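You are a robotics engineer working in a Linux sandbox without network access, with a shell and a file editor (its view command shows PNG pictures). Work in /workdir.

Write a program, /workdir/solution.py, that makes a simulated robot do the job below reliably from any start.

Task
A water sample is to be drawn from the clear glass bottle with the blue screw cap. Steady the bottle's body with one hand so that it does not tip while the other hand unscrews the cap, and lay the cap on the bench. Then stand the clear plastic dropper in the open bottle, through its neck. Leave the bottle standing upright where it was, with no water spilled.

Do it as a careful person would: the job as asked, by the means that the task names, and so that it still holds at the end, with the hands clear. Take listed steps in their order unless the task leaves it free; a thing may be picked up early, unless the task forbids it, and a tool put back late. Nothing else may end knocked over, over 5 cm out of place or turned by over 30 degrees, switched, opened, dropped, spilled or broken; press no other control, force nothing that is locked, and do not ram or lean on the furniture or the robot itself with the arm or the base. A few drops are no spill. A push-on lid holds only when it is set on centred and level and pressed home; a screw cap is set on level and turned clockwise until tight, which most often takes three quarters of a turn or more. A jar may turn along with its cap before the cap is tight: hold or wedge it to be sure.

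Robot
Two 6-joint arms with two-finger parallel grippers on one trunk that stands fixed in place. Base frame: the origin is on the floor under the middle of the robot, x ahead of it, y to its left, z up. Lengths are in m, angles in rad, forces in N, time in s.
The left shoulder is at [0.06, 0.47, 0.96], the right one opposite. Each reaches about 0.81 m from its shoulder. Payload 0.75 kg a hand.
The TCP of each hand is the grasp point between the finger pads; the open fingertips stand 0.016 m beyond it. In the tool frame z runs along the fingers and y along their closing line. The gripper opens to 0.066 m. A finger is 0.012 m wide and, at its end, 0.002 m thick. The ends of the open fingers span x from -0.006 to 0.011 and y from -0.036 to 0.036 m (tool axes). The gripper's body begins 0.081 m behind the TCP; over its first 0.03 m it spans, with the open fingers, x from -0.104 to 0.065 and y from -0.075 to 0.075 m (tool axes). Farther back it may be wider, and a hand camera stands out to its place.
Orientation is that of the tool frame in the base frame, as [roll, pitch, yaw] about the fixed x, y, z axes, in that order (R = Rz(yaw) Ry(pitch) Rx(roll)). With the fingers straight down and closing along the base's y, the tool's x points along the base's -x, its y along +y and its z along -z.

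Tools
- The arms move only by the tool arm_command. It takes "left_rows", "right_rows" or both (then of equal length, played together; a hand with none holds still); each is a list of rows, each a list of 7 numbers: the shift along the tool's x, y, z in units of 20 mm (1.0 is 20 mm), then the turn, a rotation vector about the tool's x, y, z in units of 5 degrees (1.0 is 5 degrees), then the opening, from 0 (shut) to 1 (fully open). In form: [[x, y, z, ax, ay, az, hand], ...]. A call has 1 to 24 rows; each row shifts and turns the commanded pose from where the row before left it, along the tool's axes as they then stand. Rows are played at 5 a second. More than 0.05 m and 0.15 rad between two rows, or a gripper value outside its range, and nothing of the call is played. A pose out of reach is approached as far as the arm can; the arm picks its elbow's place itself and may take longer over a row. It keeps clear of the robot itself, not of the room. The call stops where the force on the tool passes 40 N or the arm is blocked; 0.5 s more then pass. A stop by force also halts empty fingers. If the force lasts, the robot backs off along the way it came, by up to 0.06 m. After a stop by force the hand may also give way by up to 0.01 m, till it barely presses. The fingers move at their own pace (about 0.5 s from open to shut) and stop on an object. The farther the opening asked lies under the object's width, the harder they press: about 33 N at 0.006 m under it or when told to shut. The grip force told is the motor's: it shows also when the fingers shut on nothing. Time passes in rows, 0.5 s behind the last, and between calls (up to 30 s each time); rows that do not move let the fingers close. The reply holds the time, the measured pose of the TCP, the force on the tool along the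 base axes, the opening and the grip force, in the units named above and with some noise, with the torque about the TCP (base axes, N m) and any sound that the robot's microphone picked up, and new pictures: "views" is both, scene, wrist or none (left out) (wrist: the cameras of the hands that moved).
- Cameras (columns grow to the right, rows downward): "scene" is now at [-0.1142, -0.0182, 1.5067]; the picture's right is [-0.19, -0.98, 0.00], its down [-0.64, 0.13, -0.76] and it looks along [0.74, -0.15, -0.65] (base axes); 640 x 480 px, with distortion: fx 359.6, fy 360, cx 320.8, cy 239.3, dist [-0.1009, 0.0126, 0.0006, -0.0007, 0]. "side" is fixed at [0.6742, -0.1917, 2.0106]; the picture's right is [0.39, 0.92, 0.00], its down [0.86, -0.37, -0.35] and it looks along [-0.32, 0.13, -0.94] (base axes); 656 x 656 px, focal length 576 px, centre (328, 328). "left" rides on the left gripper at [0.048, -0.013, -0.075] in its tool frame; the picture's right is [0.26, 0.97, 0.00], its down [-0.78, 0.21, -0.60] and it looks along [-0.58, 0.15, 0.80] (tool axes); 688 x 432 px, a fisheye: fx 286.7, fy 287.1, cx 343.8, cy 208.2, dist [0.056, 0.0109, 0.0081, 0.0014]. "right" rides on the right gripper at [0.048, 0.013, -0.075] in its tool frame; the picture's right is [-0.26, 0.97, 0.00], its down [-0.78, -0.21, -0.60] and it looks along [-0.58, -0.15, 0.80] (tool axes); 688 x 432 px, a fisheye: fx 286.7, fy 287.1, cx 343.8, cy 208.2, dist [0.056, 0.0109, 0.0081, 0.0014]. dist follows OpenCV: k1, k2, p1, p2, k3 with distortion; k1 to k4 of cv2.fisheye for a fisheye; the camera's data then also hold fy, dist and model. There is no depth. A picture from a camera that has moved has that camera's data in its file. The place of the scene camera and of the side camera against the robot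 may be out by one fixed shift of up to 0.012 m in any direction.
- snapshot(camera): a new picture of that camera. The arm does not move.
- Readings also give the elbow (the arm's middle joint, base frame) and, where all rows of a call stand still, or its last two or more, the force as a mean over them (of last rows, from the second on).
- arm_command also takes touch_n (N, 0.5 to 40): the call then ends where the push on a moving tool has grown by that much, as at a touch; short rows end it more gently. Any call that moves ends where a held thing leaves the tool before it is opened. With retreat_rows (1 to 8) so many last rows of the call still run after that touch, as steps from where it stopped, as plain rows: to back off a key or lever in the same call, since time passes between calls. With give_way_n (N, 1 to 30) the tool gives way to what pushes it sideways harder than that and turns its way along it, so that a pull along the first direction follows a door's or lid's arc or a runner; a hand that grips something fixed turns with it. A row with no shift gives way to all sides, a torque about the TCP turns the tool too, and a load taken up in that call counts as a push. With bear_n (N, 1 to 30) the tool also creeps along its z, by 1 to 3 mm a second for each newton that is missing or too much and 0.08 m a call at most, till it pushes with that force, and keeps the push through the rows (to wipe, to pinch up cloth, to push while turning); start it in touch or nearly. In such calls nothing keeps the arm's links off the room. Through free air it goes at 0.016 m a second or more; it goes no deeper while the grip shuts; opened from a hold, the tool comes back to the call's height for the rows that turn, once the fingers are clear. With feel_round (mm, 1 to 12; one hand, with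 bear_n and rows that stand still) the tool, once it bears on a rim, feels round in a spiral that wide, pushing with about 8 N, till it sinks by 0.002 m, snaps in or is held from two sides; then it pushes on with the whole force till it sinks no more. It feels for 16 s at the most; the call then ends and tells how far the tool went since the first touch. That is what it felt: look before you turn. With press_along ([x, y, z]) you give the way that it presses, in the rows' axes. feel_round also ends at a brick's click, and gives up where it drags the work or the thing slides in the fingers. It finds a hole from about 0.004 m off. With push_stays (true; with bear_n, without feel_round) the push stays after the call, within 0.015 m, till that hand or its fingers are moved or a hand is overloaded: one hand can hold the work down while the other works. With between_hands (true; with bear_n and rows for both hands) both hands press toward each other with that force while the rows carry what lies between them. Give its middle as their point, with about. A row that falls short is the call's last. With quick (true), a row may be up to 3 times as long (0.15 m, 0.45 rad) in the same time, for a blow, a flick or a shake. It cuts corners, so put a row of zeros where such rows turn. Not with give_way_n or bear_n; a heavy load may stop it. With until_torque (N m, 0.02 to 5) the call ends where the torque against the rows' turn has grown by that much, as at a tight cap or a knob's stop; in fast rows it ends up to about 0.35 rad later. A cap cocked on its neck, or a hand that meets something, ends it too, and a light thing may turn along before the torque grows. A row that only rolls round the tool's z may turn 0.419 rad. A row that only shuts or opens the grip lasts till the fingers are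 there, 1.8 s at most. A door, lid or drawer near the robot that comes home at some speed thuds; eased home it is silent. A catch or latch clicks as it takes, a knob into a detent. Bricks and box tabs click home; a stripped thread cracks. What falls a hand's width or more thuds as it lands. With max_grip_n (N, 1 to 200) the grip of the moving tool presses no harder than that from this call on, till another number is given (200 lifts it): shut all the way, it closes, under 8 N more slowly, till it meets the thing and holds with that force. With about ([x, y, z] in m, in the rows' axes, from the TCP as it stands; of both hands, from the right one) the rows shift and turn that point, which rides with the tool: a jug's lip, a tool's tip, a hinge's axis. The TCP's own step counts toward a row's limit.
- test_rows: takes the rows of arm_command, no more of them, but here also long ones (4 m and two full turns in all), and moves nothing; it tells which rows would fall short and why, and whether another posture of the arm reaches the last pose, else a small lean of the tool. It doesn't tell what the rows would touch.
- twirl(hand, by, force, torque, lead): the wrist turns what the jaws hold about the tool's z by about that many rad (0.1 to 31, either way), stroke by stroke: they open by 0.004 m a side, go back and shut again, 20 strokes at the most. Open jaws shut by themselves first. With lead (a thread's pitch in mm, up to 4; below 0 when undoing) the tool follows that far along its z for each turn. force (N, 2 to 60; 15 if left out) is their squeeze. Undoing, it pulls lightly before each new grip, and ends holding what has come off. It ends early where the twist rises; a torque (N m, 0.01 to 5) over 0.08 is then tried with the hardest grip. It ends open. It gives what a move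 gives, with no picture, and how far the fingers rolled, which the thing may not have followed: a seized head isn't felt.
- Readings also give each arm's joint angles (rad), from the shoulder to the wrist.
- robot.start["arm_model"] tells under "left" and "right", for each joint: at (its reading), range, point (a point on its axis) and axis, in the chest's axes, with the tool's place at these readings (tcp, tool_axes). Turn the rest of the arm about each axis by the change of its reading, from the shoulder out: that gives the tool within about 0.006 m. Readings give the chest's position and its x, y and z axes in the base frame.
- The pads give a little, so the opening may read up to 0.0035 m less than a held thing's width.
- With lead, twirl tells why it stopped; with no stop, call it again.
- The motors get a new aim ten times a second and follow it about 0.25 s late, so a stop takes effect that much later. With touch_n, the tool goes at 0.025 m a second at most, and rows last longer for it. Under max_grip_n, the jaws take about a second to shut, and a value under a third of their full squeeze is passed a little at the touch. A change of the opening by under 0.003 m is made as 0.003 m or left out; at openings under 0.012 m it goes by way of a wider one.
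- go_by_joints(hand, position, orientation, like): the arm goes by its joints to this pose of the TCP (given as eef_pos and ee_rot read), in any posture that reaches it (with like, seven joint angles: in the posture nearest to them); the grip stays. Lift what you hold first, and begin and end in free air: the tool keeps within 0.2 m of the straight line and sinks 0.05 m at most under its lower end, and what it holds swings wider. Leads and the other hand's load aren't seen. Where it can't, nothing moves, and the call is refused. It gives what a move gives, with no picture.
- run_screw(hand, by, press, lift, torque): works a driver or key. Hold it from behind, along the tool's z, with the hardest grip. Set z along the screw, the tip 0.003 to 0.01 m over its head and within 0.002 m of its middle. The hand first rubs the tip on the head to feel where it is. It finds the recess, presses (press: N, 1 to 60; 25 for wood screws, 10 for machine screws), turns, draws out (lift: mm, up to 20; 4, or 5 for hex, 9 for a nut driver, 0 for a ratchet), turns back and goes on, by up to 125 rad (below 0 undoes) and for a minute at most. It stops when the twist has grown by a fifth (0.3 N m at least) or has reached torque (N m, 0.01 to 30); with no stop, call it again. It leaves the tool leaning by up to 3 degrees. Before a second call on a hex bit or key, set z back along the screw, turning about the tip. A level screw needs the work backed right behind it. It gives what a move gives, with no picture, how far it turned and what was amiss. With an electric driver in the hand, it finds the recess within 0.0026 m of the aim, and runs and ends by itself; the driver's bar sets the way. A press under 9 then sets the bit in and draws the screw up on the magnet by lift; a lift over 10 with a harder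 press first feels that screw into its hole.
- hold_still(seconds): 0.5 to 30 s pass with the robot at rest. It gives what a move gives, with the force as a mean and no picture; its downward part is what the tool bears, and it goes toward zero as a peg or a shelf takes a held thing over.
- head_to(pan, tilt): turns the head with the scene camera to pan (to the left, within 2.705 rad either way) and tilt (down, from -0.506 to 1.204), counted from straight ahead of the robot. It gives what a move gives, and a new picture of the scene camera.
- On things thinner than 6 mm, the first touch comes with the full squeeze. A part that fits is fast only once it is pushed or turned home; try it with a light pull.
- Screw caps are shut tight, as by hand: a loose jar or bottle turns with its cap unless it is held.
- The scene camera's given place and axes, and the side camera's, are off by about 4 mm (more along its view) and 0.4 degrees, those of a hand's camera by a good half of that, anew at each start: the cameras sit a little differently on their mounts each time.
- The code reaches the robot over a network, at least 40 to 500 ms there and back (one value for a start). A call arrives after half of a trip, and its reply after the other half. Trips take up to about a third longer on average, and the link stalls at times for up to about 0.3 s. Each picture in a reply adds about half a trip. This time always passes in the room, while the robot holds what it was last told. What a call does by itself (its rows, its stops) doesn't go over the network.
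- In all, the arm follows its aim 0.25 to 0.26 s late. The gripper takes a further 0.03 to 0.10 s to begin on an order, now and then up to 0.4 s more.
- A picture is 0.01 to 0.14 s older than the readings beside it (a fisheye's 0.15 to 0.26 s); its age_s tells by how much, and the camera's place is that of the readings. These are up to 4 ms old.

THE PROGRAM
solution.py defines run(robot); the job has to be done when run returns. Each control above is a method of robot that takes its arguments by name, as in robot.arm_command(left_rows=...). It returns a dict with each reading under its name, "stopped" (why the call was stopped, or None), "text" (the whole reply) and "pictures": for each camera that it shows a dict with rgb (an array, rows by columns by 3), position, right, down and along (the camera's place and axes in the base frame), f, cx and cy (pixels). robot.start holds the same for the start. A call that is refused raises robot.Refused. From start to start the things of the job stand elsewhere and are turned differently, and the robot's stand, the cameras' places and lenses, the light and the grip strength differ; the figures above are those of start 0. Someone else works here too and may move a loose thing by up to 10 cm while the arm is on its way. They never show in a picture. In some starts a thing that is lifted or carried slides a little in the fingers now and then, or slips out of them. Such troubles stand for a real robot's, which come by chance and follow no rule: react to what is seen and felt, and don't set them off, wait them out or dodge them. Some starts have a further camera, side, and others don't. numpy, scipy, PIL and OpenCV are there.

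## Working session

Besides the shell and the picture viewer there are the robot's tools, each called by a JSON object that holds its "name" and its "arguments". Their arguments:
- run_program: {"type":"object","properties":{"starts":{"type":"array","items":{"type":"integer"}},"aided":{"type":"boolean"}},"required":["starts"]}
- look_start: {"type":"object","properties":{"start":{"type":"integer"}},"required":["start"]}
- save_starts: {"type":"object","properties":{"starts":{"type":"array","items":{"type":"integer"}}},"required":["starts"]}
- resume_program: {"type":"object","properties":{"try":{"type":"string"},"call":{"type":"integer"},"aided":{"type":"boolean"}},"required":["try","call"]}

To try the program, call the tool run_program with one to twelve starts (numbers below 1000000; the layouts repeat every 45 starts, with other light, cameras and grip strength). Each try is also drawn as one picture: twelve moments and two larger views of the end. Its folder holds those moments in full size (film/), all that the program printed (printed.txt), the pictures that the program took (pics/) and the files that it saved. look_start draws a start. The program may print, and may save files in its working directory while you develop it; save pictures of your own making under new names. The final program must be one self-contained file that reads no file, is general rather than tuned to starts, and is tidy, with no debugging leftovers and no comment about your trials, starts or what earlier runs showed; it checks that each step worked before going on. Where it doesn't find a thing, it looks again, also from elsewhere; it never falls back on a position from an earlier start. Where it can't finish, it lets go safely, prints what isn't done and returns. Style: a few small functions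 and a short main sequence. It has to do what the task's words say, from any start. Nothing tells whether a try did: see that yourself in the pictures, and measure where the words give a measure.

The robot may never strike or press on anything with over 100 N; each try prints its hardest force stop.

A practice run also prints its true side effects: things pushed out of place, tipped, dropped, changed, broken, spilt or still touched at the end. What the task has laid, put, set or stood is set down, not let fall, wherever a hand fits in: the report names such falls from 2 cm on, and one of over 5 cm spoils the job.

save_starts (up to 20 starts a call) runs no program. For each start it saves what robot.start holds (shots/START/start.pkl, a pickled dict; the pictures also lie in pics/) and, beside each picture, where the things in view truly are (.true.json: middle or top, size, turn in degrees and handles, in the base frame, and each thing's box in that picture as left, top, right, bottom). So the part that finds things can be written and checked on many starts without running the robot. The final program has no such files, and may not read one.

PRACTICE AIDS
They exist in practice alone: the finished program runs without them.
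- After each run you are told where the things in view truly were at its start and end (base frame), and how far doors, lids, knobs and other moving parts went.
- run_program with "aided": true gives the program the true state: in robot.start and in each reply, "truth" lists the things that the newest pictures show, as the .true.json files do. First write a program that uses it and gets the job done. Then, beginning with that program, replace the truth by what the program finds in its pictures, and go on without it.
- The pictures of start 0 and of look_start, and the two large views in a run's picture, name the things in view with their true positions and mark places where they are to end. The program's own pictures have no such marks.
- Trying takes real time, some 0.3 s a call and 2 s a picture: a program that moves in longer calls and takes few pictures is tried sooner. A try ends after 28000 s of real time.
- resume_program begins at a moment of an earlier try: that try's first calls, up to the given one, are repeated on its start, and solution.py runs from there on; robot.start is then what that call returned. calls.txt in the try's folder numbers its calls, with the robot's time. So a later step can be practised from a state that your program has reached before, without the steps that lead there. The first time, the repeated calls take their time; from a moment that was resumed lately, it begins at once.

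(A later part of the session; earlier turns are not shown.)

```bash
cd /workdir/dev && cat job.py && cat dev_tail.py
```

```text
class Job:
    def __init__(self, robot):
        self.rig = Rig(robot)
        self.arms = [Arm(self.rig, "left"), Arm(self.rig, "right")]
        self.bench = self.bottle = self.home = self.dropper = self.cap = None
        self.carrier = self.keeper = self.load = None
        self.capped, self.displaced = True, False

    def head_views(self):
        yield self.rig.snapshot("scene")
        for pan, tilt in ((0.35, 0.8), (-0.35, 0.8), (0.0, 0.72)):
            yield View(self.rig.call("head_to", pan=pan, tilt=tilt)["pictures"]["scene"])

    def bottle_in(self, view, guess, reach):
        found, score = locate(view, capped_marks if self.capped else open_marks, guess, reach)
        print("   bottle score %.2f" % score, found)
        return found if score > (0.45 if self.capped else 0.36) else None

    def dropper_in(self, view, centre, reach, heading=None):
        return spot_dropper(view, centre, reach, lambda points: self.bench.value(self.bench.bare, points)
                            & ~view.behind_bottle(points, self.bottle), heading)

    def find_bottle(self):
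        for view in self.head_views():
            found = self.bottle_in(view, np.array([0.5, 0, CAP_LEVEL]), [0.26, 0.38])
            if found is not None:
                self.bottle = at_height(found, CAP_LEVEL)
                self.bench = self.bench or Bench(view, self.bottle)
                return
        raise Failure("the bottle is not in sight")

    def find_dropper(self):
        for view in self.head_views():
            self.dropper = self.dropper_in(view, np.array([0.45, 0, DROPPER_LEVEL]), [0.2, 0.36])
            if self.dropper is not None:
                return
        raise Failure("the dropper is not in sight")

    def sight_bottle(self, arm, reach, ranged=True):
        view = arm.look()
        found = self.bottle_in(view, self.bottle, reach)
        if found is None:
            raise Failure("the bottle is not where it was seen")
        if ranged:
            arm.shift[2] += CAP_LEVEL - found[2]
        else:
            found = view.origin + (found - view.origin) * apart(self.bottle, view.origin) / apart(found, view.origin)
        self.bottle = at_height(found, CAP_LEVEL)

    def take_bottle(self, arm):
        self.leave_bottle()
        arm.reach(*hold_pose(arm, self.bottle, 0.17, 1.12, 0.8))
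        self.sight_bottle(arm, 0.045)
        arm.move(*hold_pose(arm, self.bottle, 0.1, 1.1, 0.7), tries=2)
        self.sight_bottle(arm, 0.02)
        arm.move(*hold_pose(arm, self.bottle, 0.06, NECK_LEVEL), tries=2)
        if self.capped:
            self.sight_bottle(arm, 0.012, ranged=False)
        else:
            arm.look()
        self.keeper = arm
        arm.move(*hold_pose(arm, self.bottle, z=NECK_LEVEL), step=0.008, tries=2)
        self.grip_bottle()

    def grip_bottle(self):
        """Shuts the hand on the body just under the shoulder, where it is as wide as the open hand."""
        arm, z = self.keeper, HOLD_LEVEL
        for _ in range(3):
            arm.grip(FULL_OPENING)
            arm.move(*hold_pose(arm, self.bottle, z=z), step=0.003, learn=False)
            width = arm.grip(0)
            if width > 0.058:
                return
            if width < 0.03:
                break
            z -= 0.064 - width
        raise Failure("the bottle is not in the hand")

    def held_bottle(self):
        p, R = self.keeper.pose()
        return at_height(p + HOLD_DEPTH * R[:, 2], CAP_LEVEL)

    def slide_bottle(self, goal):
        arm = self.keeper
        if apart(self.bottle, goal) > 0.012:
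            self.displaced = True
            arm.move(*hold_pose(arm, goal, z=arm.pose()[0][2] + 0.003), step=0.006, learn=False)
            self.bottle = self.held_bottle()
        if arm.reading("width") < 0.03:
            raise Failure("the bottle slipped from the hand")
        self.displaced &= goal is not self.home

    def leave_bottle(self):
        if self.keeper is not None:
            arm, self.bottle, self.keeper = self.keeper, self.held_bottle(), None
            arm.grip(FULL_OPENING)
            arm.move(*hold_pose(arm, self.bottle, z=NECK_LEVEL + 0.004), step=0.005)
            arm.move(*hold_pose(arm, self.bottle, 0.06, NECK_LEVEL + 0.004), step=0.008)
            arm.move(*hold_pose(arm, self.bottle, 0.12, 1.13, 0.7))
            arm.park()

    def centre_over_cap(self, arm, roll):
        azimuth = arm.bearing(self.bottle)
        arm.reach(at_height(self.bottle - 0.07 * level(azimuth), 1.13), aim(azimuth, np.pi / 2))
        self.sight_bottle(arm, 0.045)
        arm.move(at_height(self.bottle, 1.085), aim(azimuth, np.pi / 2, roll), step=0.025, tries=2)
        self.sight_bottle(arm, 0.02)
        arm.move(at_height(self.bottle, CAP_LEVEL + 0.007), aim(azimuth, np.pi / 2, roll), step=0.01, tries=3)

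    def cap_lifts_off(self, arm):
        (p, R), held = arm.pose(), self.keeper.pose()[0]
        arm.move(p + 0.015 * UP, R, step=0.004, learn=False)
        if arm.reading("width") > 0.04 and (arm.pose()[0] - p - self.keeper.pose()[0] + held)[2] > 0.009:
            return True
        arm.grip(0.058)
        arm.move(p, R, step=0.004, tries=3)
        return False

    def unscrew(self, arm):
        self.centre_over_cap(arm, STROKE / 2 - 1.2 * arm.side)
        for stroke in range(12):
            if not 0.04 < arm.grip(0) < 0.052:
                raise Failure("the cap is not in the hand")
            arm.roll(-STROKE)
            if self.keeper.reading("width") < 0.05:
                raise Failure("the bottle slipped from the hand")
            if stroke >= 3 and self.cap_lifts_off(arm):
                return
            arm.grip(0.058)
            arm.roll(STROKE)
        raise Failure("the cap does not come off")

    def open_bottle(self):
        if not self.capped:
            return
        self.find_bottle()
        self.find_dropper()
        spot, carrier, holder, twister = plan_spot(self.arms, self.bench, self.bottle, self.dropper)
        print(spot, carrier.name, holder.name)
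        self.take_bottle(carrier)
        if not self.displaced:
            self.home, self.carrier = self.held_bottle(), carrier
        self.slide_bottle(spot)
        if holder is carrier:
            self.grip_bottle()
        else:
            self.take_bottle(holder)
        self.unscrew(twister)
        self.capped = False
        self.cap = plan_cap_place(twister, self.bench, self.bottle, self.home, self.dropper)
        self.load = twister, cap_poses(twister, self.cap)
        p, R = twister.pose()
        twister.move(p + 0.03 * UP, R, step=0.006)
        twister.move(p + 0.05 * UP - 0.11 * level(twister.bearing(p)), aim(twister.bearing(p), np.pi / 2))
        if holder is self.carrier:
            self.slide_bottle(self.home)
        self.leave_bottle()

    def set_down(self):
        """Lays what a hand holds at the place that is kept for it; tells whether it was still in the hand."""
        (arm, (above, near, down)), self.load = self.load, None
        if arm.reading("width") > 0.003:
            arm.move(*near, step=0.02, tries=2)
            arm.touch_down(*down)
        width = arm.reading("width")
        if width > 0.003:
            arm.grip(width + 0.024)
            arm.move(*near, step=0.01)
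        arm.move(*above)
        arm.grip(FULL_OPENING)
        arm.park()
        return width > 0.003

    def lay_cap(self):
        if self.load:
            self.load[0].move(*self.load[1][0], step=0.02)
            if not self.set_down():
                raise Failure("the cap slipped from the hand")

    def return_bottle(self):
        if self.displaced:
            self.find_bottle()
            self.take_bottle(self.carrier)
            self.slide_bottle(self.home)
            self.leave_bottle()

    def pick_dropper(self, arm, grip):
        arm.reach(*survey_pose(arm, self.dropper[0]))
        seen = self.dropper_in(arm.look(), self.dropper[0], 0.12)
        if seen is None or apart(seen[0], self.dropper[0]) > 0.045 or np.cos(seen[1] - self.dropper[1]) < 0.97:
            raise Failure("the dropper is not where it was seen")
        above, near, _ = pick_poses(arm, seen, *grip)
        arm.reach(*above)
        arm.move(*near, tries=2)
        self.dropper = self.dropper_in(arm.look(), seen[0], 0.02, seen[1])
        if self.dropper is None:
            raise Failure("the dropper is not where it was seen")
        self.load = arm, pick_poses(arm, self.dropper, *grip)
        p, R = self.load[1][2]
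        arm.grip(0.036)
        arm.touch_down(p, R)
        arm.grip(0)
        arm.move(p + 0.04 * UP, R, step=0.008)
        self.check_held(arm)

    def check_held(self, arm):
        if arm.reading("width") < 0.003:
            raise Failure("the dropper is not in the hand")

    def shift_dropper(self):
        _, arm, grip = plan_fetch(self.arms, self.dropper, self.bottle)
        print('fetch', arm.name, grip)
        self.pick_dropper(arm, grip)
        place = plan_lay(self.arms, arm, grip, self.bench, self.dropper, self.bottle, self.cap) or self.dropper
        print('lay', place)
        self.load = arm, pick_poses(arm, place, *grip)
        self.set_down()

    def aim_dropper(self, arm, lean, swing):
        """Looks from beside the bottle for its mouth, and for how the dropper sits in the fingers."""
        (grips, axes), scores, sightings = seats(lean), [], 0
        for aside in (0.04, 0.06, 0.03, 0.0, 0.05, 0.03):
            p, R = insert_poses(arm, self.bottle, lean, swing)[0]
            arm.move(p - aside * arm.side * R[:, 1], R, tries=2)
            self.check_held(arm)
            view = arm.look()
            scores.append(held_score(view, *arm.pose(), grips, axes))
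            show_seat(scores, grips, axes, lean)
            found = self.bottle_in(view, self.bottle, 0.045)
            if found is not None:
                self.bottle, sightings = at_height(found, CAP_LEVEL), sightings + 1
            if sightings == 3:
                score = np.mean(scores[-3:], axis=0)
                if score.max() < 22:
                    raise Failure("the dropper sits askew in the hand")
                return grips[score.argmax()], axes[score.argmax()]
        raise Failure("the bottle is not where it was seen")

    def stand_dropper(self):
        self.find_bottle()
        for _ in range(3):
            self.find_dropper()
            cost, arm, grip = plan_pick(self.arms, self.dropper, self.bottle)
            print('pick', cost, arm.name, grip)
            if cost < 1:
                break
            self.shift_dropper()
        self.pick_dropper(arm, grip)
        arm.move(*self.load[1][0])
        lean, swing = grip[1], plan_insert(arm, self.bottle, grip[1])[1]
        arm.reach(*insert_poses(arm, self.bottle, lean, swing)[0])
        poses = insert_poses(arm, self.bottle, lean, swing, seat := self.aim_dropper(arm, lean, swing))
        poses = insert_poses(arm, self.bottle, lean, swing, seat)
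        for pose in poses[1:]:
            arm.move(*pose, step=0.006, tries=2)
            arm.look()
            show_tip()
        self.load = None
        arm.grip(0.04)
        p, R = poses[-1]
        arm.move(p + 0.04 * UP - 0.03 * R[:, 2], R, step=0.008)
        arm.grip(FULL_OPENING)
        arm.look()
        arm.move(p + 0.12 * UP - 0.06 * R[:, 2], R)
        arm.look()
        arm.park()

    def let_go(self):
        self.leave_bottle()
        if self.load:
            arm, poses = self.load
            arm.rise(1.1 if arm.pose()[1][2, 2] < -0.7 else 1.22)
            arm.reach(*poses[0])
            self.set_down()
        for arm in self.arms:
            if np.abs(arm.joints() - PARKED).max() > 0.2:
                arm.grip(FULL_OPENING)
                arm.rise(1.12)
                arm.park()


def run(robot):
    job = Job(robot)
    for step in (job.open_bottle, job.lay_cap, job.return_bottle, job.stand_dropper):
        for _ in range(3):
            try:
                step()
                break
            except Failure as failure:
                print("FAILURE", failure)
                job.let_go()
        else:
            return
    job.rig.snapshot("scene")




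import pickle,builtins,traceback
_dbg=open('dbg.txt','w')
def print(*a,**k): builtins.print(*a,**k,file=_dbg,flush=True)
np.set_printoptions(precision=3, suppress=True, linewidth=220)
LOG=[]; TRUE={}; VIEWS=[]
_call=Rig.call
def call(self,tool,**k):
    r=_call(self,tool,**k); LOG.append((tool,k,{a:b for a,b in r.items() if a!='pictures'}))
    for t in r.get('truth',[]) or []:
        o=TRUE.get(t['name'])
        if o and t['name']!='soil core' and np.linalg.norm(np.subtract(o['centre'],t['centre']))>0.01: print(f'[{len(LOG)}]      ~~',t['name'],o['centre'],'->',t['centre'],t.get('yaw'),t.get('tilt'))
        TRUE[t['name']]=t
    if r.get('stopped'): print(f'[{len(LOG)}] STOP',tool,r['stopped'][:90])
    if 'out of reach' in r.get('text',''): print(f'[{len(LOG)}] REACH',[l for l in r['text'].split('\n') if 'out of reach' in l])
    if 'sound' in r.get('text','') or 'heard' in r.get('text',''): print(f'[{len(LOG)}] SOUND',[l for l in r['text'].split('\n') if 'sound' in l or 'heard' in l])
    if tool in('snapshot','head_to'):
        VIEWS.append(dict(n=len(LOG),cam=k.get('camera','scene'),pic=list(r['pictures'].values())[0],truth={t['name']:t for t in r.get('truth',[]) or []},known=dict(TRUE)))
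    return r
Rig.call=call
def note(a,tag='',p=None,R=None):
    p1,R1=a.pose(); e='' if p is None else 'err %s %s'%(np.round((p1-p)*1e3,1),np.round(np.degrees(rotvec(R1@R.T)),1))
    print(f"[{len(LOG)}] {a.name[0]} {tag}",p1,e,'w',a.reading('width'),'F',np.round(a.reading('contact_force')).astype(int),'b',np.round(a.bias*1e3).astype(int),'t',a.rig.state['time'])
def wrap(cls,name,after):
    f=getattr(cls,name)
    def g(self,*a,**k):
        r=f(self,*a,**k); after(self,r,*a,**k); return r
    setattr(cls,name,g)
def tr(*names): return ' '.join(f"{n} {TRUE[n]['centre']} yaw {TRUE[n].get('yaw')} tilt {TRUE[n].get('tilt')};" for n in names if n in TRUE)
wrap(Arm,'move',lambda s,r,p,R,*a,**k:note(s,'mv',p,R))
wrap(Arm,'travel',lambda s,r,q:(note(s,'travel'),print('      dq',np.round((s.joints()-q)*1e3))))
wrap(Arm,'grip',lambda s,r,w:print(f'[{len(LOG)}]   {s.name[0]} grip {w:.3f} -> {r}'))
wrap(Arm,'look',lambda s,v:VIEWS[-1].update(origin=v.origin.copy(),axes=v.axes.copy(),pose=s.pose(),width=s.reading('width')))
wrap(Job,'sight_bottle',lambda s,r,arm,reach,**k:print(f'[{len(LOG)}]   bottle',s.bottle,'mount',arm.mount*1e3,'shift %.1f'%(arm.shift[2]*1e3),'twist',np.round(np.degrees(rotvec(arm.twist)),1),tr('lab bottle')))
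wrap(Job,'dropper_in',lambda s,r,*a:print(f'[{len(LOG)}]   dropper',r and (r[0],round(np.degrees(r[1]))),tr('dropper')))
def show_tip():
    d=TRUE.get('dropper'); b=TRUE.get('lab bottle')
    if d and b:
        y,t=np.radians([d['yaw'],d['tilt']]); ax=np.array([np.cos(y)*abs(np.cos(t)),np.sin(y)*abs(np.cos(t)),-np.sin(t)])
        tip=np.array(d['centre'])+0.0775*ax
        print('      TIP',np.round((tip-at_height(b['centre'],MOUTH_LEVEL))*1e3),'BULB',np.round((tip-0.13*ax-at_height(b['centre'],MOUTH_LEVEL))*1e3),tr('dropper','lab bottle'))
def show_seat(scores,grips,axes,lean):
    o=''
    for sc in (scores[-1],np.mean(scores[-3:],axis=0)):
        b=sc.argmax(); o+=' | pivot %.0f yaw %.1f aside %.0f score %.0f'%(np.degrees(np.arctan2(axes[b,2],-axes[b,0])-lean),np.degrees(axes[b,1]),grips[b,1]*1e3,sc[b])
    print('      SEAT',o)
_run=run
def run(robot):
    try: (globals().get('experiment') or _run)(robot)
    except Exception as e: print(traceback.format_exc()); builtins.print('EXC',len(LOG),repr(e))
    finally: pickle.dump((LOG,VIEWS),open('log.pkl','wb'))
```

```bash
cd /workdir && ls runs | tail -30; cat runs/014_start6/dbg.txt | cut -c1-200
```

```text
011_start5
011_start6
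011_start7
011_start8
011_start9
012_start7
013_start0
013_start10
013_start11
013_start12
013_start13
013_start14
013_start2
013_start5
013_start6
013_start7
013_start8
013_start9
014_start0
014_start10
014_start11
014_start12
014_start14
014_start15
014_start16
014_start2
014_start5
014_start6
014_start8
014_start9
   bottle score 0.69 [ 0.516 -0.038  1.038]
   dropper score 0.53
[2]   dropper (array([ 0.388, -0.03 ,  0.916]), 291) dropper [0.373, -0.026, 0.917] yaw -66.0 tilt 0;
[0.38  0.12  1.039] right right
[3] r travel [ 0.394 -0.154  1.112]  w 0.066 F [1 0 7] b [ -1 -17   3  12  -7   0] t 8.8
      dq [  1.  17.  -3. -12.   7.  -1.]
   bottle score 0.80 [ 0.494 -0.029  1.038]
[4]   bottle [ 0.494 -0.029  1.039] mount [-0.438  0.156  0.611] shift 1.5 twist [-1.3  0.4  1.2] lab bottle [0.494, -0.036, 0.978] yaw -178.0 tilt 0;
[6] r mv [ 0.424 -0.1    1.1  ] err [-1.   1.4 -0.1] [-0.3 -0.2  0.1] w 0.066 F [-10 -11  -6] b [ -5 -16  -7  15  -1 -14] t 12.6
   bottle score 0.85 [ 0.493 -0.032  1.038]
[7]   bottle [ 0.493 -0.032  1.039] mount [-0.159  0.203  0.11 ] shift 2.5 twist [-1.7  0.3  1.1] lab bottle [0.494, -0.036, 0.978] yaw -178.0 tilt 0;
[9] r mv [ 0.45  -0.074  1.026] err [-0.6  1.  -0.2] [ 0.1 -0.5 -0. ] w 0.066 F [1 3 7] b [ -4 -18  -4  -8   2  14] t 16.7
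   bottle score 0.64 [ 0.487 -0.033  1.04 ]
[10]   bottle [ 0.49  -0.029  1.039] mount [-0.159  0.203  0.11 ] shift 2.5 twist [-2.8 -0.3  0.1] lab bottle [0.494, -0.036, 0.978] yaw -178.0 tilt 0;
[11] r mv [ 0.488 -0.034  1.025] err [ 1.  -0.9 -1. ] [-0.1  0.3  0. ] w 0.066 F [-12 -11   0] b [  0 -18  -3  -1  -4   5] t 19.7
[12]   r grip 0.066 -> 0.066
[13] r mv [ 0.489 -0.033  1.009] err [ 1.6 -0.   6. ] [ 0.3 -0.8 -0.1] w 0.066 F [5 2 8] b [  0 -18  -3  -1  -4   5] t 23.7
[14]   r grip 0.000 -> 0.0632
[15]      ~~ lab bottle [0.494, -0.036, 0.978] -> [0.417, 0.07, 0.978] -167.0 0
[15]      ~~ cap [0.494, -0.036, 1.039] -> [0.417, 0.07, 1.039] -167.0 0
[16]      ~~ lab bottle [0.417, 0.07, 0.978] -> [0.389, 0.109, 0.978] -163.0 0
[16]      ~~ cap [0.417, 0.07, 1.039] -> [0.389, 0.109, 1.039] -163.0 0
[16] r mv [0.383 0.113 1.015] err [ 5.4 -2.9  2.1] [-0.2 -1.1 -0.5] w 0.056 F [ -7 -19   3] b [  0 -18  -3  -1  -4   5] t 33.1
[17]   r grip 0.066 -> 0.066
[18] r mv [0.383 0.112 1.006] err [ 0.3 -0.4  3.3] [0.2 0.1 0.2] w 0.066 F [0 0 7] b [  0 -18  -3  -1  -4   5] t 36.5
[19]   r grip 0.000 -> 0.0648
[20] l travel [0.34  0.166 1.123]  w 0.066 F [-10  13  -9] b [  7 -18   2 -11  -1   4] t 41.6
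      dq [-7. 18. -2. 11.  1. -4.]
   bottle score 0.56 [0.382 0.094 1.034]
[21]   bottle [0.382 0.094 1.039] mount [ 1.575 -1.182  1.702] shift 5.5 twist [-4.1  3.4 -1. ] lab bottle [0.389, 0.109, 0.978] yaw -162.0 tilt 0;
[22] l mv [0.383 0.094 1.084] err [ 0.4  0.5 -1.1] [ 0.1  0.5 -0. ] w 0.066 F [-16  20 -13] b [  3 -24   9  -6  -9   2] t 43.9
   bottle score 0.75 [0.38  0.093 1.039]
[23]   bottle [0.38  0.093 1.039] mount [ 1.575 -1.182  1.702] shift 5.5 twist [-4.1  3.5 -1.1] lab bottle [0.389, 0.109, 0.978] yaw -162.0 tilt 0;
[24] l mv [0.381 0.094 1.046] err [ 0.9  1.2 -0.2] [ 0.1  0.  -0.2] w 0.066 F [ 18 -20   9] b [  1 -23   8  -6  -8  -4] t 46.1
[25]   l grip 0.000 -> 0.0456
[27]   l grip 0.058 -> 0.0576
[29]   l grip 0.000 -> 0.0456
[31]   l grip 0.058 -> 0.0576
[33]   l grip 0.000 -> 0.0448
[35]   l grip 0.058 -> 0.0576
[37]   l grip 0.000 -> 0.0444
[39]      ~~ cap [0.388, 0.11, 1.044] -> [0.388, 0.11, 1.058] -20.0 1
[39] l mv [0.378 0.092 1.068] err [-0.3 -0.5 -0.7] [-0.  -0.3  0.2] w 0.0444 F [-14  18 -11] b [  1 -23   8  -6  -8  -4] t 76.2
[40]      ~~ cap [0.388, 0.11, 1.058] -> [0.388, 0.111, 1.088] -20.0 2
[40] l mv [0.378 0.092 1.098] err [-0.  -0.3  0.2] [-0.2 -0.2  0.3] w 0.0444 F [-15  20 -14] b [  1 -18  -1  -7   0   2] t 78.3
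[41]      ~~ cap [0.388, 0.111, 1.088] -> [0.325, 0.178, 1.107] -134.0 0
[42]      ~~ cap [0.325, 0.178, 1.107] -> [0.313, 0.19, 1.111] -154.0 0
[42] l mv [0.306 0.176 1.122] err [-2.1 -0.   3.4] [-0.3 -0.4 -0.1] w 0.0444 F [ 12 -14   9] b [  1 -10   1  -9  -2   4] t 85.5
[43]      ~~ lab bottle [0.389, 0.11, 0.978] -> [0.464, 0.003, 0.98] -174.0 5
[44]      ~~ lab bottle [0.464, 0.003, 0.98] -> [0.489, -0.03, 0.981] -178.0 7
[44] r mv [ 0.486 -0.03   1.025] err [-3.   3.1 12.1] [ 1.1 -0.5  0.7] w 0.0508 F [ 8 12  0] b [  0 -18  -3  -1  -4   5] t 93.8
[45]   r grip 0.066 -> 0.066
[46] r mv [ 0.485 -0.029  1.029] err [-0.1  0.6 -0.6] [-0.3 -0.   0.3] w 0.0656 F [ 0 -1 -9] b [  1 -19  -1  11  -8   0] t 96.8
[47] r mv [ 0.447 -0.07   1.034] err [-0.2 -0.4  4.2] [ 0.2 -0.3 -0.1] w 0.0656 F [11 11 -4] b [  1 -11   0   6 -10   5] t 99.2
[48] r mv [ 0.404 -0.11   1.126] err [-1.3  2.6 -3.6] [ 0.1  0.1 -0. ] w 0.0656 F [-11 -10  -8] b [ -7 -15  -8  14   2  -8] t 101.9
[49] r travel [ 0.302 -0.479  1.164]  w 0.0656 F [ -9   2 -12] b [  2 -17   4   1  -5   9] t 106.6
      dq [ -8.   2. -12.  13.   6. -17.]
[50]      ~~ cap [0.312, 0.191, 1.112] -> [0.454, 0.23, 1.086] -138.0 0
[50] l mv [0.443 0.215 1.097] err [-1.9 -1.  -2.5] [ 0.1  0.4 -0.3] w 0.0444 F [-17  11 -10] b [  4  -9 -10  -9   0   4] t 109.3
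[51]      ~~ cap [0.454, 0.23, 1.086] -> [0.483, 0.215, 0.958] -135.0 1
[52] l mv [0.47  0.198 0.969] err [-0.2 -1.6 -1. ] [-0.   0.  -0.2] w 0.0444 F [ 18 -12   2] b [  2 -18  -1  -6  -1   5] t 113.1
[53]      ~~ cap [0.481, 0.213, 0.958] -> [0.481, 0.215, 0.931] -135.0 0
[53] l mv [0.47  0.201 0.942] err [0.3 0.9 0.5] [ 0.2  0.1 -0.1] w 0.0444 F [ 2 -2  6] b [  2 -19   3  -6  -7   3] t 114.7
[54] l mv [0.47  0.201 0.938] err [0.3 0.7 0. ] [0.  0.  0.1] w 0.0444 F [ 3 -1  6] b [  2 -19   3  -6  -7   3] t 115.8
[55] l mv [0.47  0.201 0.935] err [-0.1  0.8 -0.6] [0.  0.1 0. ] w 0.0444 F [0 0 4] b [  2 -19   3  -6  -7   3] t 116.9
[56] l mv [0.471 0.201 0.935] err [0.5 0.7 1.5] [0.  0.  0.1] w 0.0444 F [ 5 -3 10] b [  2 -19   3  -6  -7   3] t 118.0
[58]   l grip 0.068 -> 0.066
[59] l mv [0.469 0.2   0.972] err [-0.8 -0.4  1.7] [-0.2 -0.2 -0.2] w 0.066 F [-2  1 -8] b [  2 -13  -1  -6  -4   1] t 122.2
[60] l mv [0.447 0.216 1.099] err [ 1.7 -0.5 -1. ] [ 0.2  0.2 -0.1] w 0.066 F [-18  12 -12] b [  2 -24  14  -8 -12  -2] t 124.9
[61]   l grip 0.066 -> 0.066
[62] l travel [0.283 0.455 1.167]  w 0.066 F [11 -1  8] b [-1  9 -3 -1  4  3] t 129.6
      dq [  4. -33.  17.  -7. -16.  -5.]
   bottle score 0.54 [ 0.504 -0.026  1.039]
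   dropper score 0.54
[64]   dropper (array([ 0.39 , -0.034,  0.916]), 291) dropper [0.373, -0.026, 0.917] yaw -66.0 tilt 0;
pick 0.20412819805337673 left (-0.064, 0.17, 0, 0)
[65] l travel [0.327 0.058 1.088]  w 0.066 F [-7 15 -7] b [  8 -20   3 -13  -7  10] t 139.5
      dq [-9. 29. -7. 12. 11. -6.]
   dropper score 0.71
[66]   dropper (array([ 0.364, -0.046,  0.916]), 294) dropper [0.373, -0.026, 0.917] yaw -66.0 tilt 0;
[67] l travel [0.302 0.074 1.096]  w 0.066 F [ -9  15 -10] b [  4 -20   4  -7  -6   2] t 143.2
      dq [ 4.  1. -1. -6. -1.  7.]
[69] l mv [0.334 0.023 0.985] err [ 0.7  0.2 -0.3] [ 0.1 -0.  -0.1] w 0.066 F [-9 17 -5] b [  0 -18  -4  -7   1  -1] t 147.2
   dropper score 0.71
[70]   dropper (array([ 0.364, -0.044,  0.916]), 294) dropper [0.373, -0.026, 0.917] yaw -66.0 tilt 0;
[71]   l grip 0.036 -> 0.036
[72] l mv [0.337 0.016 0.938] err [0.  0.1 0.4] [ 0.2 -0.1  0.1] w 0.036 F [ 1 -2  6] b [  0 -19   0  -9  -5   3] t 151.2
[73] l mv [0.337 0.016 0.934] err [-0.3  0.5  0. ] [ 0.2 -0.1  0.1] w 0.036 F [ 1 -2  6] b [  0 -19   0  -9  -5   3] t 152.3
[74] l mv [0.337 0.016 0.931] err [-0.   0.3 -0.5] [ 0.2 -0.1  0.1] w 0.036 F [ 1 -3  6] b [  0 -19   0  -9  -5   3] t 153.3
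[75] l mv [0.337 0.016 0.929] err [0.1 0.  0.6] [ 0.2 -0.1  0.1] w 0.036 F [ 2 -3  9] b [  0 -19   0  -9  -5   3] t 154.4
[76] l mv [0.337 0.016 0.929] err [0.2 0.  3. ] [ 0.2 -0.1  0.1] w 0.036 F [  5 -10  15] b [  0 -19   0  -9  -5   3] t 155.5
[78]   l grip 0.000 -> 0.0116
[79]      ~~ dropper [0.373, -0.026, 0.917] -> [0.372, -0.027, 0.952] -68.0 1
[79] l mv [0.337 0.016 0.965] err [-0.1  0.2 -1.4] [-0.  -0.  -0.3] w 0.0116 F [ 0  0 -8] b [  0 -19  -6  -8   1  -3] t 160.1
[80]      ~~ dropper [0.372, -0.027, 0.952] -> [0.332, 0.033, 1.087] -69.0 1
[80] l mv [0.301 0.076 1.099] err [-0.4  0.1  3.3] [-0.3 -0.1 -0. ] w 0.0116 F [ 2 -3 -6] b [  0 -15  -1  -8  -2  -4] t 163.2
[81]      ~~ dropper [0.332, 0.033, 1.087] -> [0.45, 0.023, 1.259] 16.0 82
[82]      ~~ dropper [0.45, 0.023, 1.259] -> [0.519, -0.009, 1.163] 27.0 90
[82] l travel [ 0.502 -0.018  1.226]  w 0.0116 F [-16  12  -5] b [ -1 -20   3  -9  -6  -2] t 171.0
      dq [ 2.  5. -4.  1.  4. -2.]
[83]      ~~ dropper [0.519, -0.009, 1.163] -> [0.553, 0.005, 1.166] 18.0 90
[83] l mv [ 0.538 -0.004  1.228] err [-0.2 -0.6  0.1] [-0.3  0.4  0.2] w 0.0116 F [-21  12 -10] b [  0 -19   0  -6  -1   4] t 172.5
      SEAT  | pivot 1 yaw -1.5 aside -1 score 78 | pivot 1 yaw -1.5 aside -1 score 78
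   bottle score 0.24 [ 0.475 -0.044  1.041]
[85]      ~~ dropper [0.553, 0.005, 1.166] -> [0.571, 0.017, 1.161] 48.0 89
[85] l mv [0.556 0.005 1.228] err [-0.5  0.8  0.2] [ 0.2 -0.3 -0.5] w 0.0116 F [-23  14 -11] b [ -2 -20   2   1  -9  -8] t 175.2
      SEAT  | pivot 2 yaw -2.0 aside 0 score 77 | pivot 2 yaw -2.0 aside 0 score 77
   bottle score 0.15 [ 0.5   -0.025  1.04 ]
[87]      ~~ dropper [0.571, 0.017, 1.161] -> [0.544, 0.003, 1.157] 68.0 88
[88] l mv [ 0.529 -0.006  1.229] err [0.1 0.7 1.3] [ 0.2 -0.2  0.3] w 0.0116 F [ 7 -5 -3] b [  3 -20   1 -15   0   9] t 179.5
      SEAT  | pivot 2 yaw -2.0 aside 0 score 78 | pivot 2 yaw -2.0 aside 0 score 77
   bottle score 0.43 [ 0.473 -0.046  1.037]
[90]      ~~ dropper [0.544, 0.005, 1.162] -> [0.487, -0.027, 1.16] 61.0 88
[90] l mv [ 0.47  -0.037  1.227] err [-0.4  0.9 -0.4] [ 0.2 -0.2 -0.3] w 0.0116 F [ 18 -15   7] b [  1 -18  -3 -10  -5  -1] t 183.2
      SEAT  | pivot 2 yaw -1.0 aside -2 score 73 | pivot 2 yaw -2.0 aside 0 score 76
   bottle score 0.54 [ 0.474 -0.046  1.037]
[92]      ~~ dropper [0.487, -0.027, 1.16] -> [0.532, -0.013, 1.162] 55.0 89
[93] l mv [ 0.519 -0.021  1.224] err [ 1.1  0.9 -3.2] [ 0.1 -0.   0.4] w 0.0116 F [ 24 -18   9] b [  0 -22  -1  -4  -3   1] t 187.9
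      SEAT  | pivot 2 yaw -2.0 aside 0 score 80 | pivot 2 yaw -2.0 aside 0 score 77
   bottle score 0.66 [ 0.473 -0.044  1.041]
[95]      ~~ dropper [0.534, -0.01, 1.158] -> [0.484, -0.025, 1.142] 113.0 86
[96] l mv [ 0.47  -0.035  1.209] err [0.3 0.4 0.7] [-0.2 -0.1  0. ] w 0.0116 F [-1 -1  4] b [  3 -19  -1  -1   3  -4] t 193.1
      TIP [-1.  3. 18.] BULB [  2.  -3. 147.] dropper [0.485, -0.024, 1.141] yaw 116.0 tilt 87; lab bottle [0.484, -0.023, 0.978] yaw -178.0 tilt 0;
[98]      ~~ dropper [0.485, -0.024, 1.141] -> [0.484, -0.024, 1.072] 117.0 86
[98] l mv [ 0.47  -0.035  1.139] err [-0.1  1.   0.8] [0.5 0.  0.1] w 0.0116 F [ 2 -1  6] b [  3 -15   1 -15   2  15] t 196.9
      TIP [ -2.   4. -51.] BULB [ 2. -4. 78.] dropper [0.484, -0.024, 1.072] yaw 117.0 tilt 86; lab bottle [0.484, -0.023, 0.978] yaw -178.0 tilt 0;
[100]      ~~ dropper [0.484, -0.024, 1.072] -> [0.486, -0.026, 0.999] 114.0 87
[100] l mv [ 0.47  -0.036  1.065] err [ 0.3 -0.1 -0.5] [-0.1  0.2  0.1] w 0.0116 F [ 1 -1  5] b [  3 -16   0  -9   3  13] t 200.9
      TIP [   0.    1. -124.] BULB [ 3. -6.  5.] dropper [0.486, -0.026, 0.999] yaw 114.0 tilt 87; lab bottle [0.484, -0.023, 0.978] yaw -178.0 tilt 0;
[102]   l grip 0.040 -> 0.0396
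[103] l mv [ 0.462 -0.007  1.112] err [ 0.7  0.5 -0.3] [-0.1 -0.1  0.1] w 0.0396 F [ 13 -13  -2] b [  2 -17  -2   1   3   3] t 205.4
[104]   l grip 0.066 -> 0.0656
[106] l mv [0.452 0.022 1.199] err [0.2 2.3 1.3] [-0.4 -0.1 -0.4] w 0.0656 F [ 6 -3 -4] b [ -6 -14  -6  15  -8 -15] t 209.8
[109] l travel [0.295 0.457 1.162]  w 0.0656 F [ 0 -1  1] b [-12 -13 -14   8   8 -13] t 217.3
      dq [  7.  -2.   8.   7. -16.  -2.]
```

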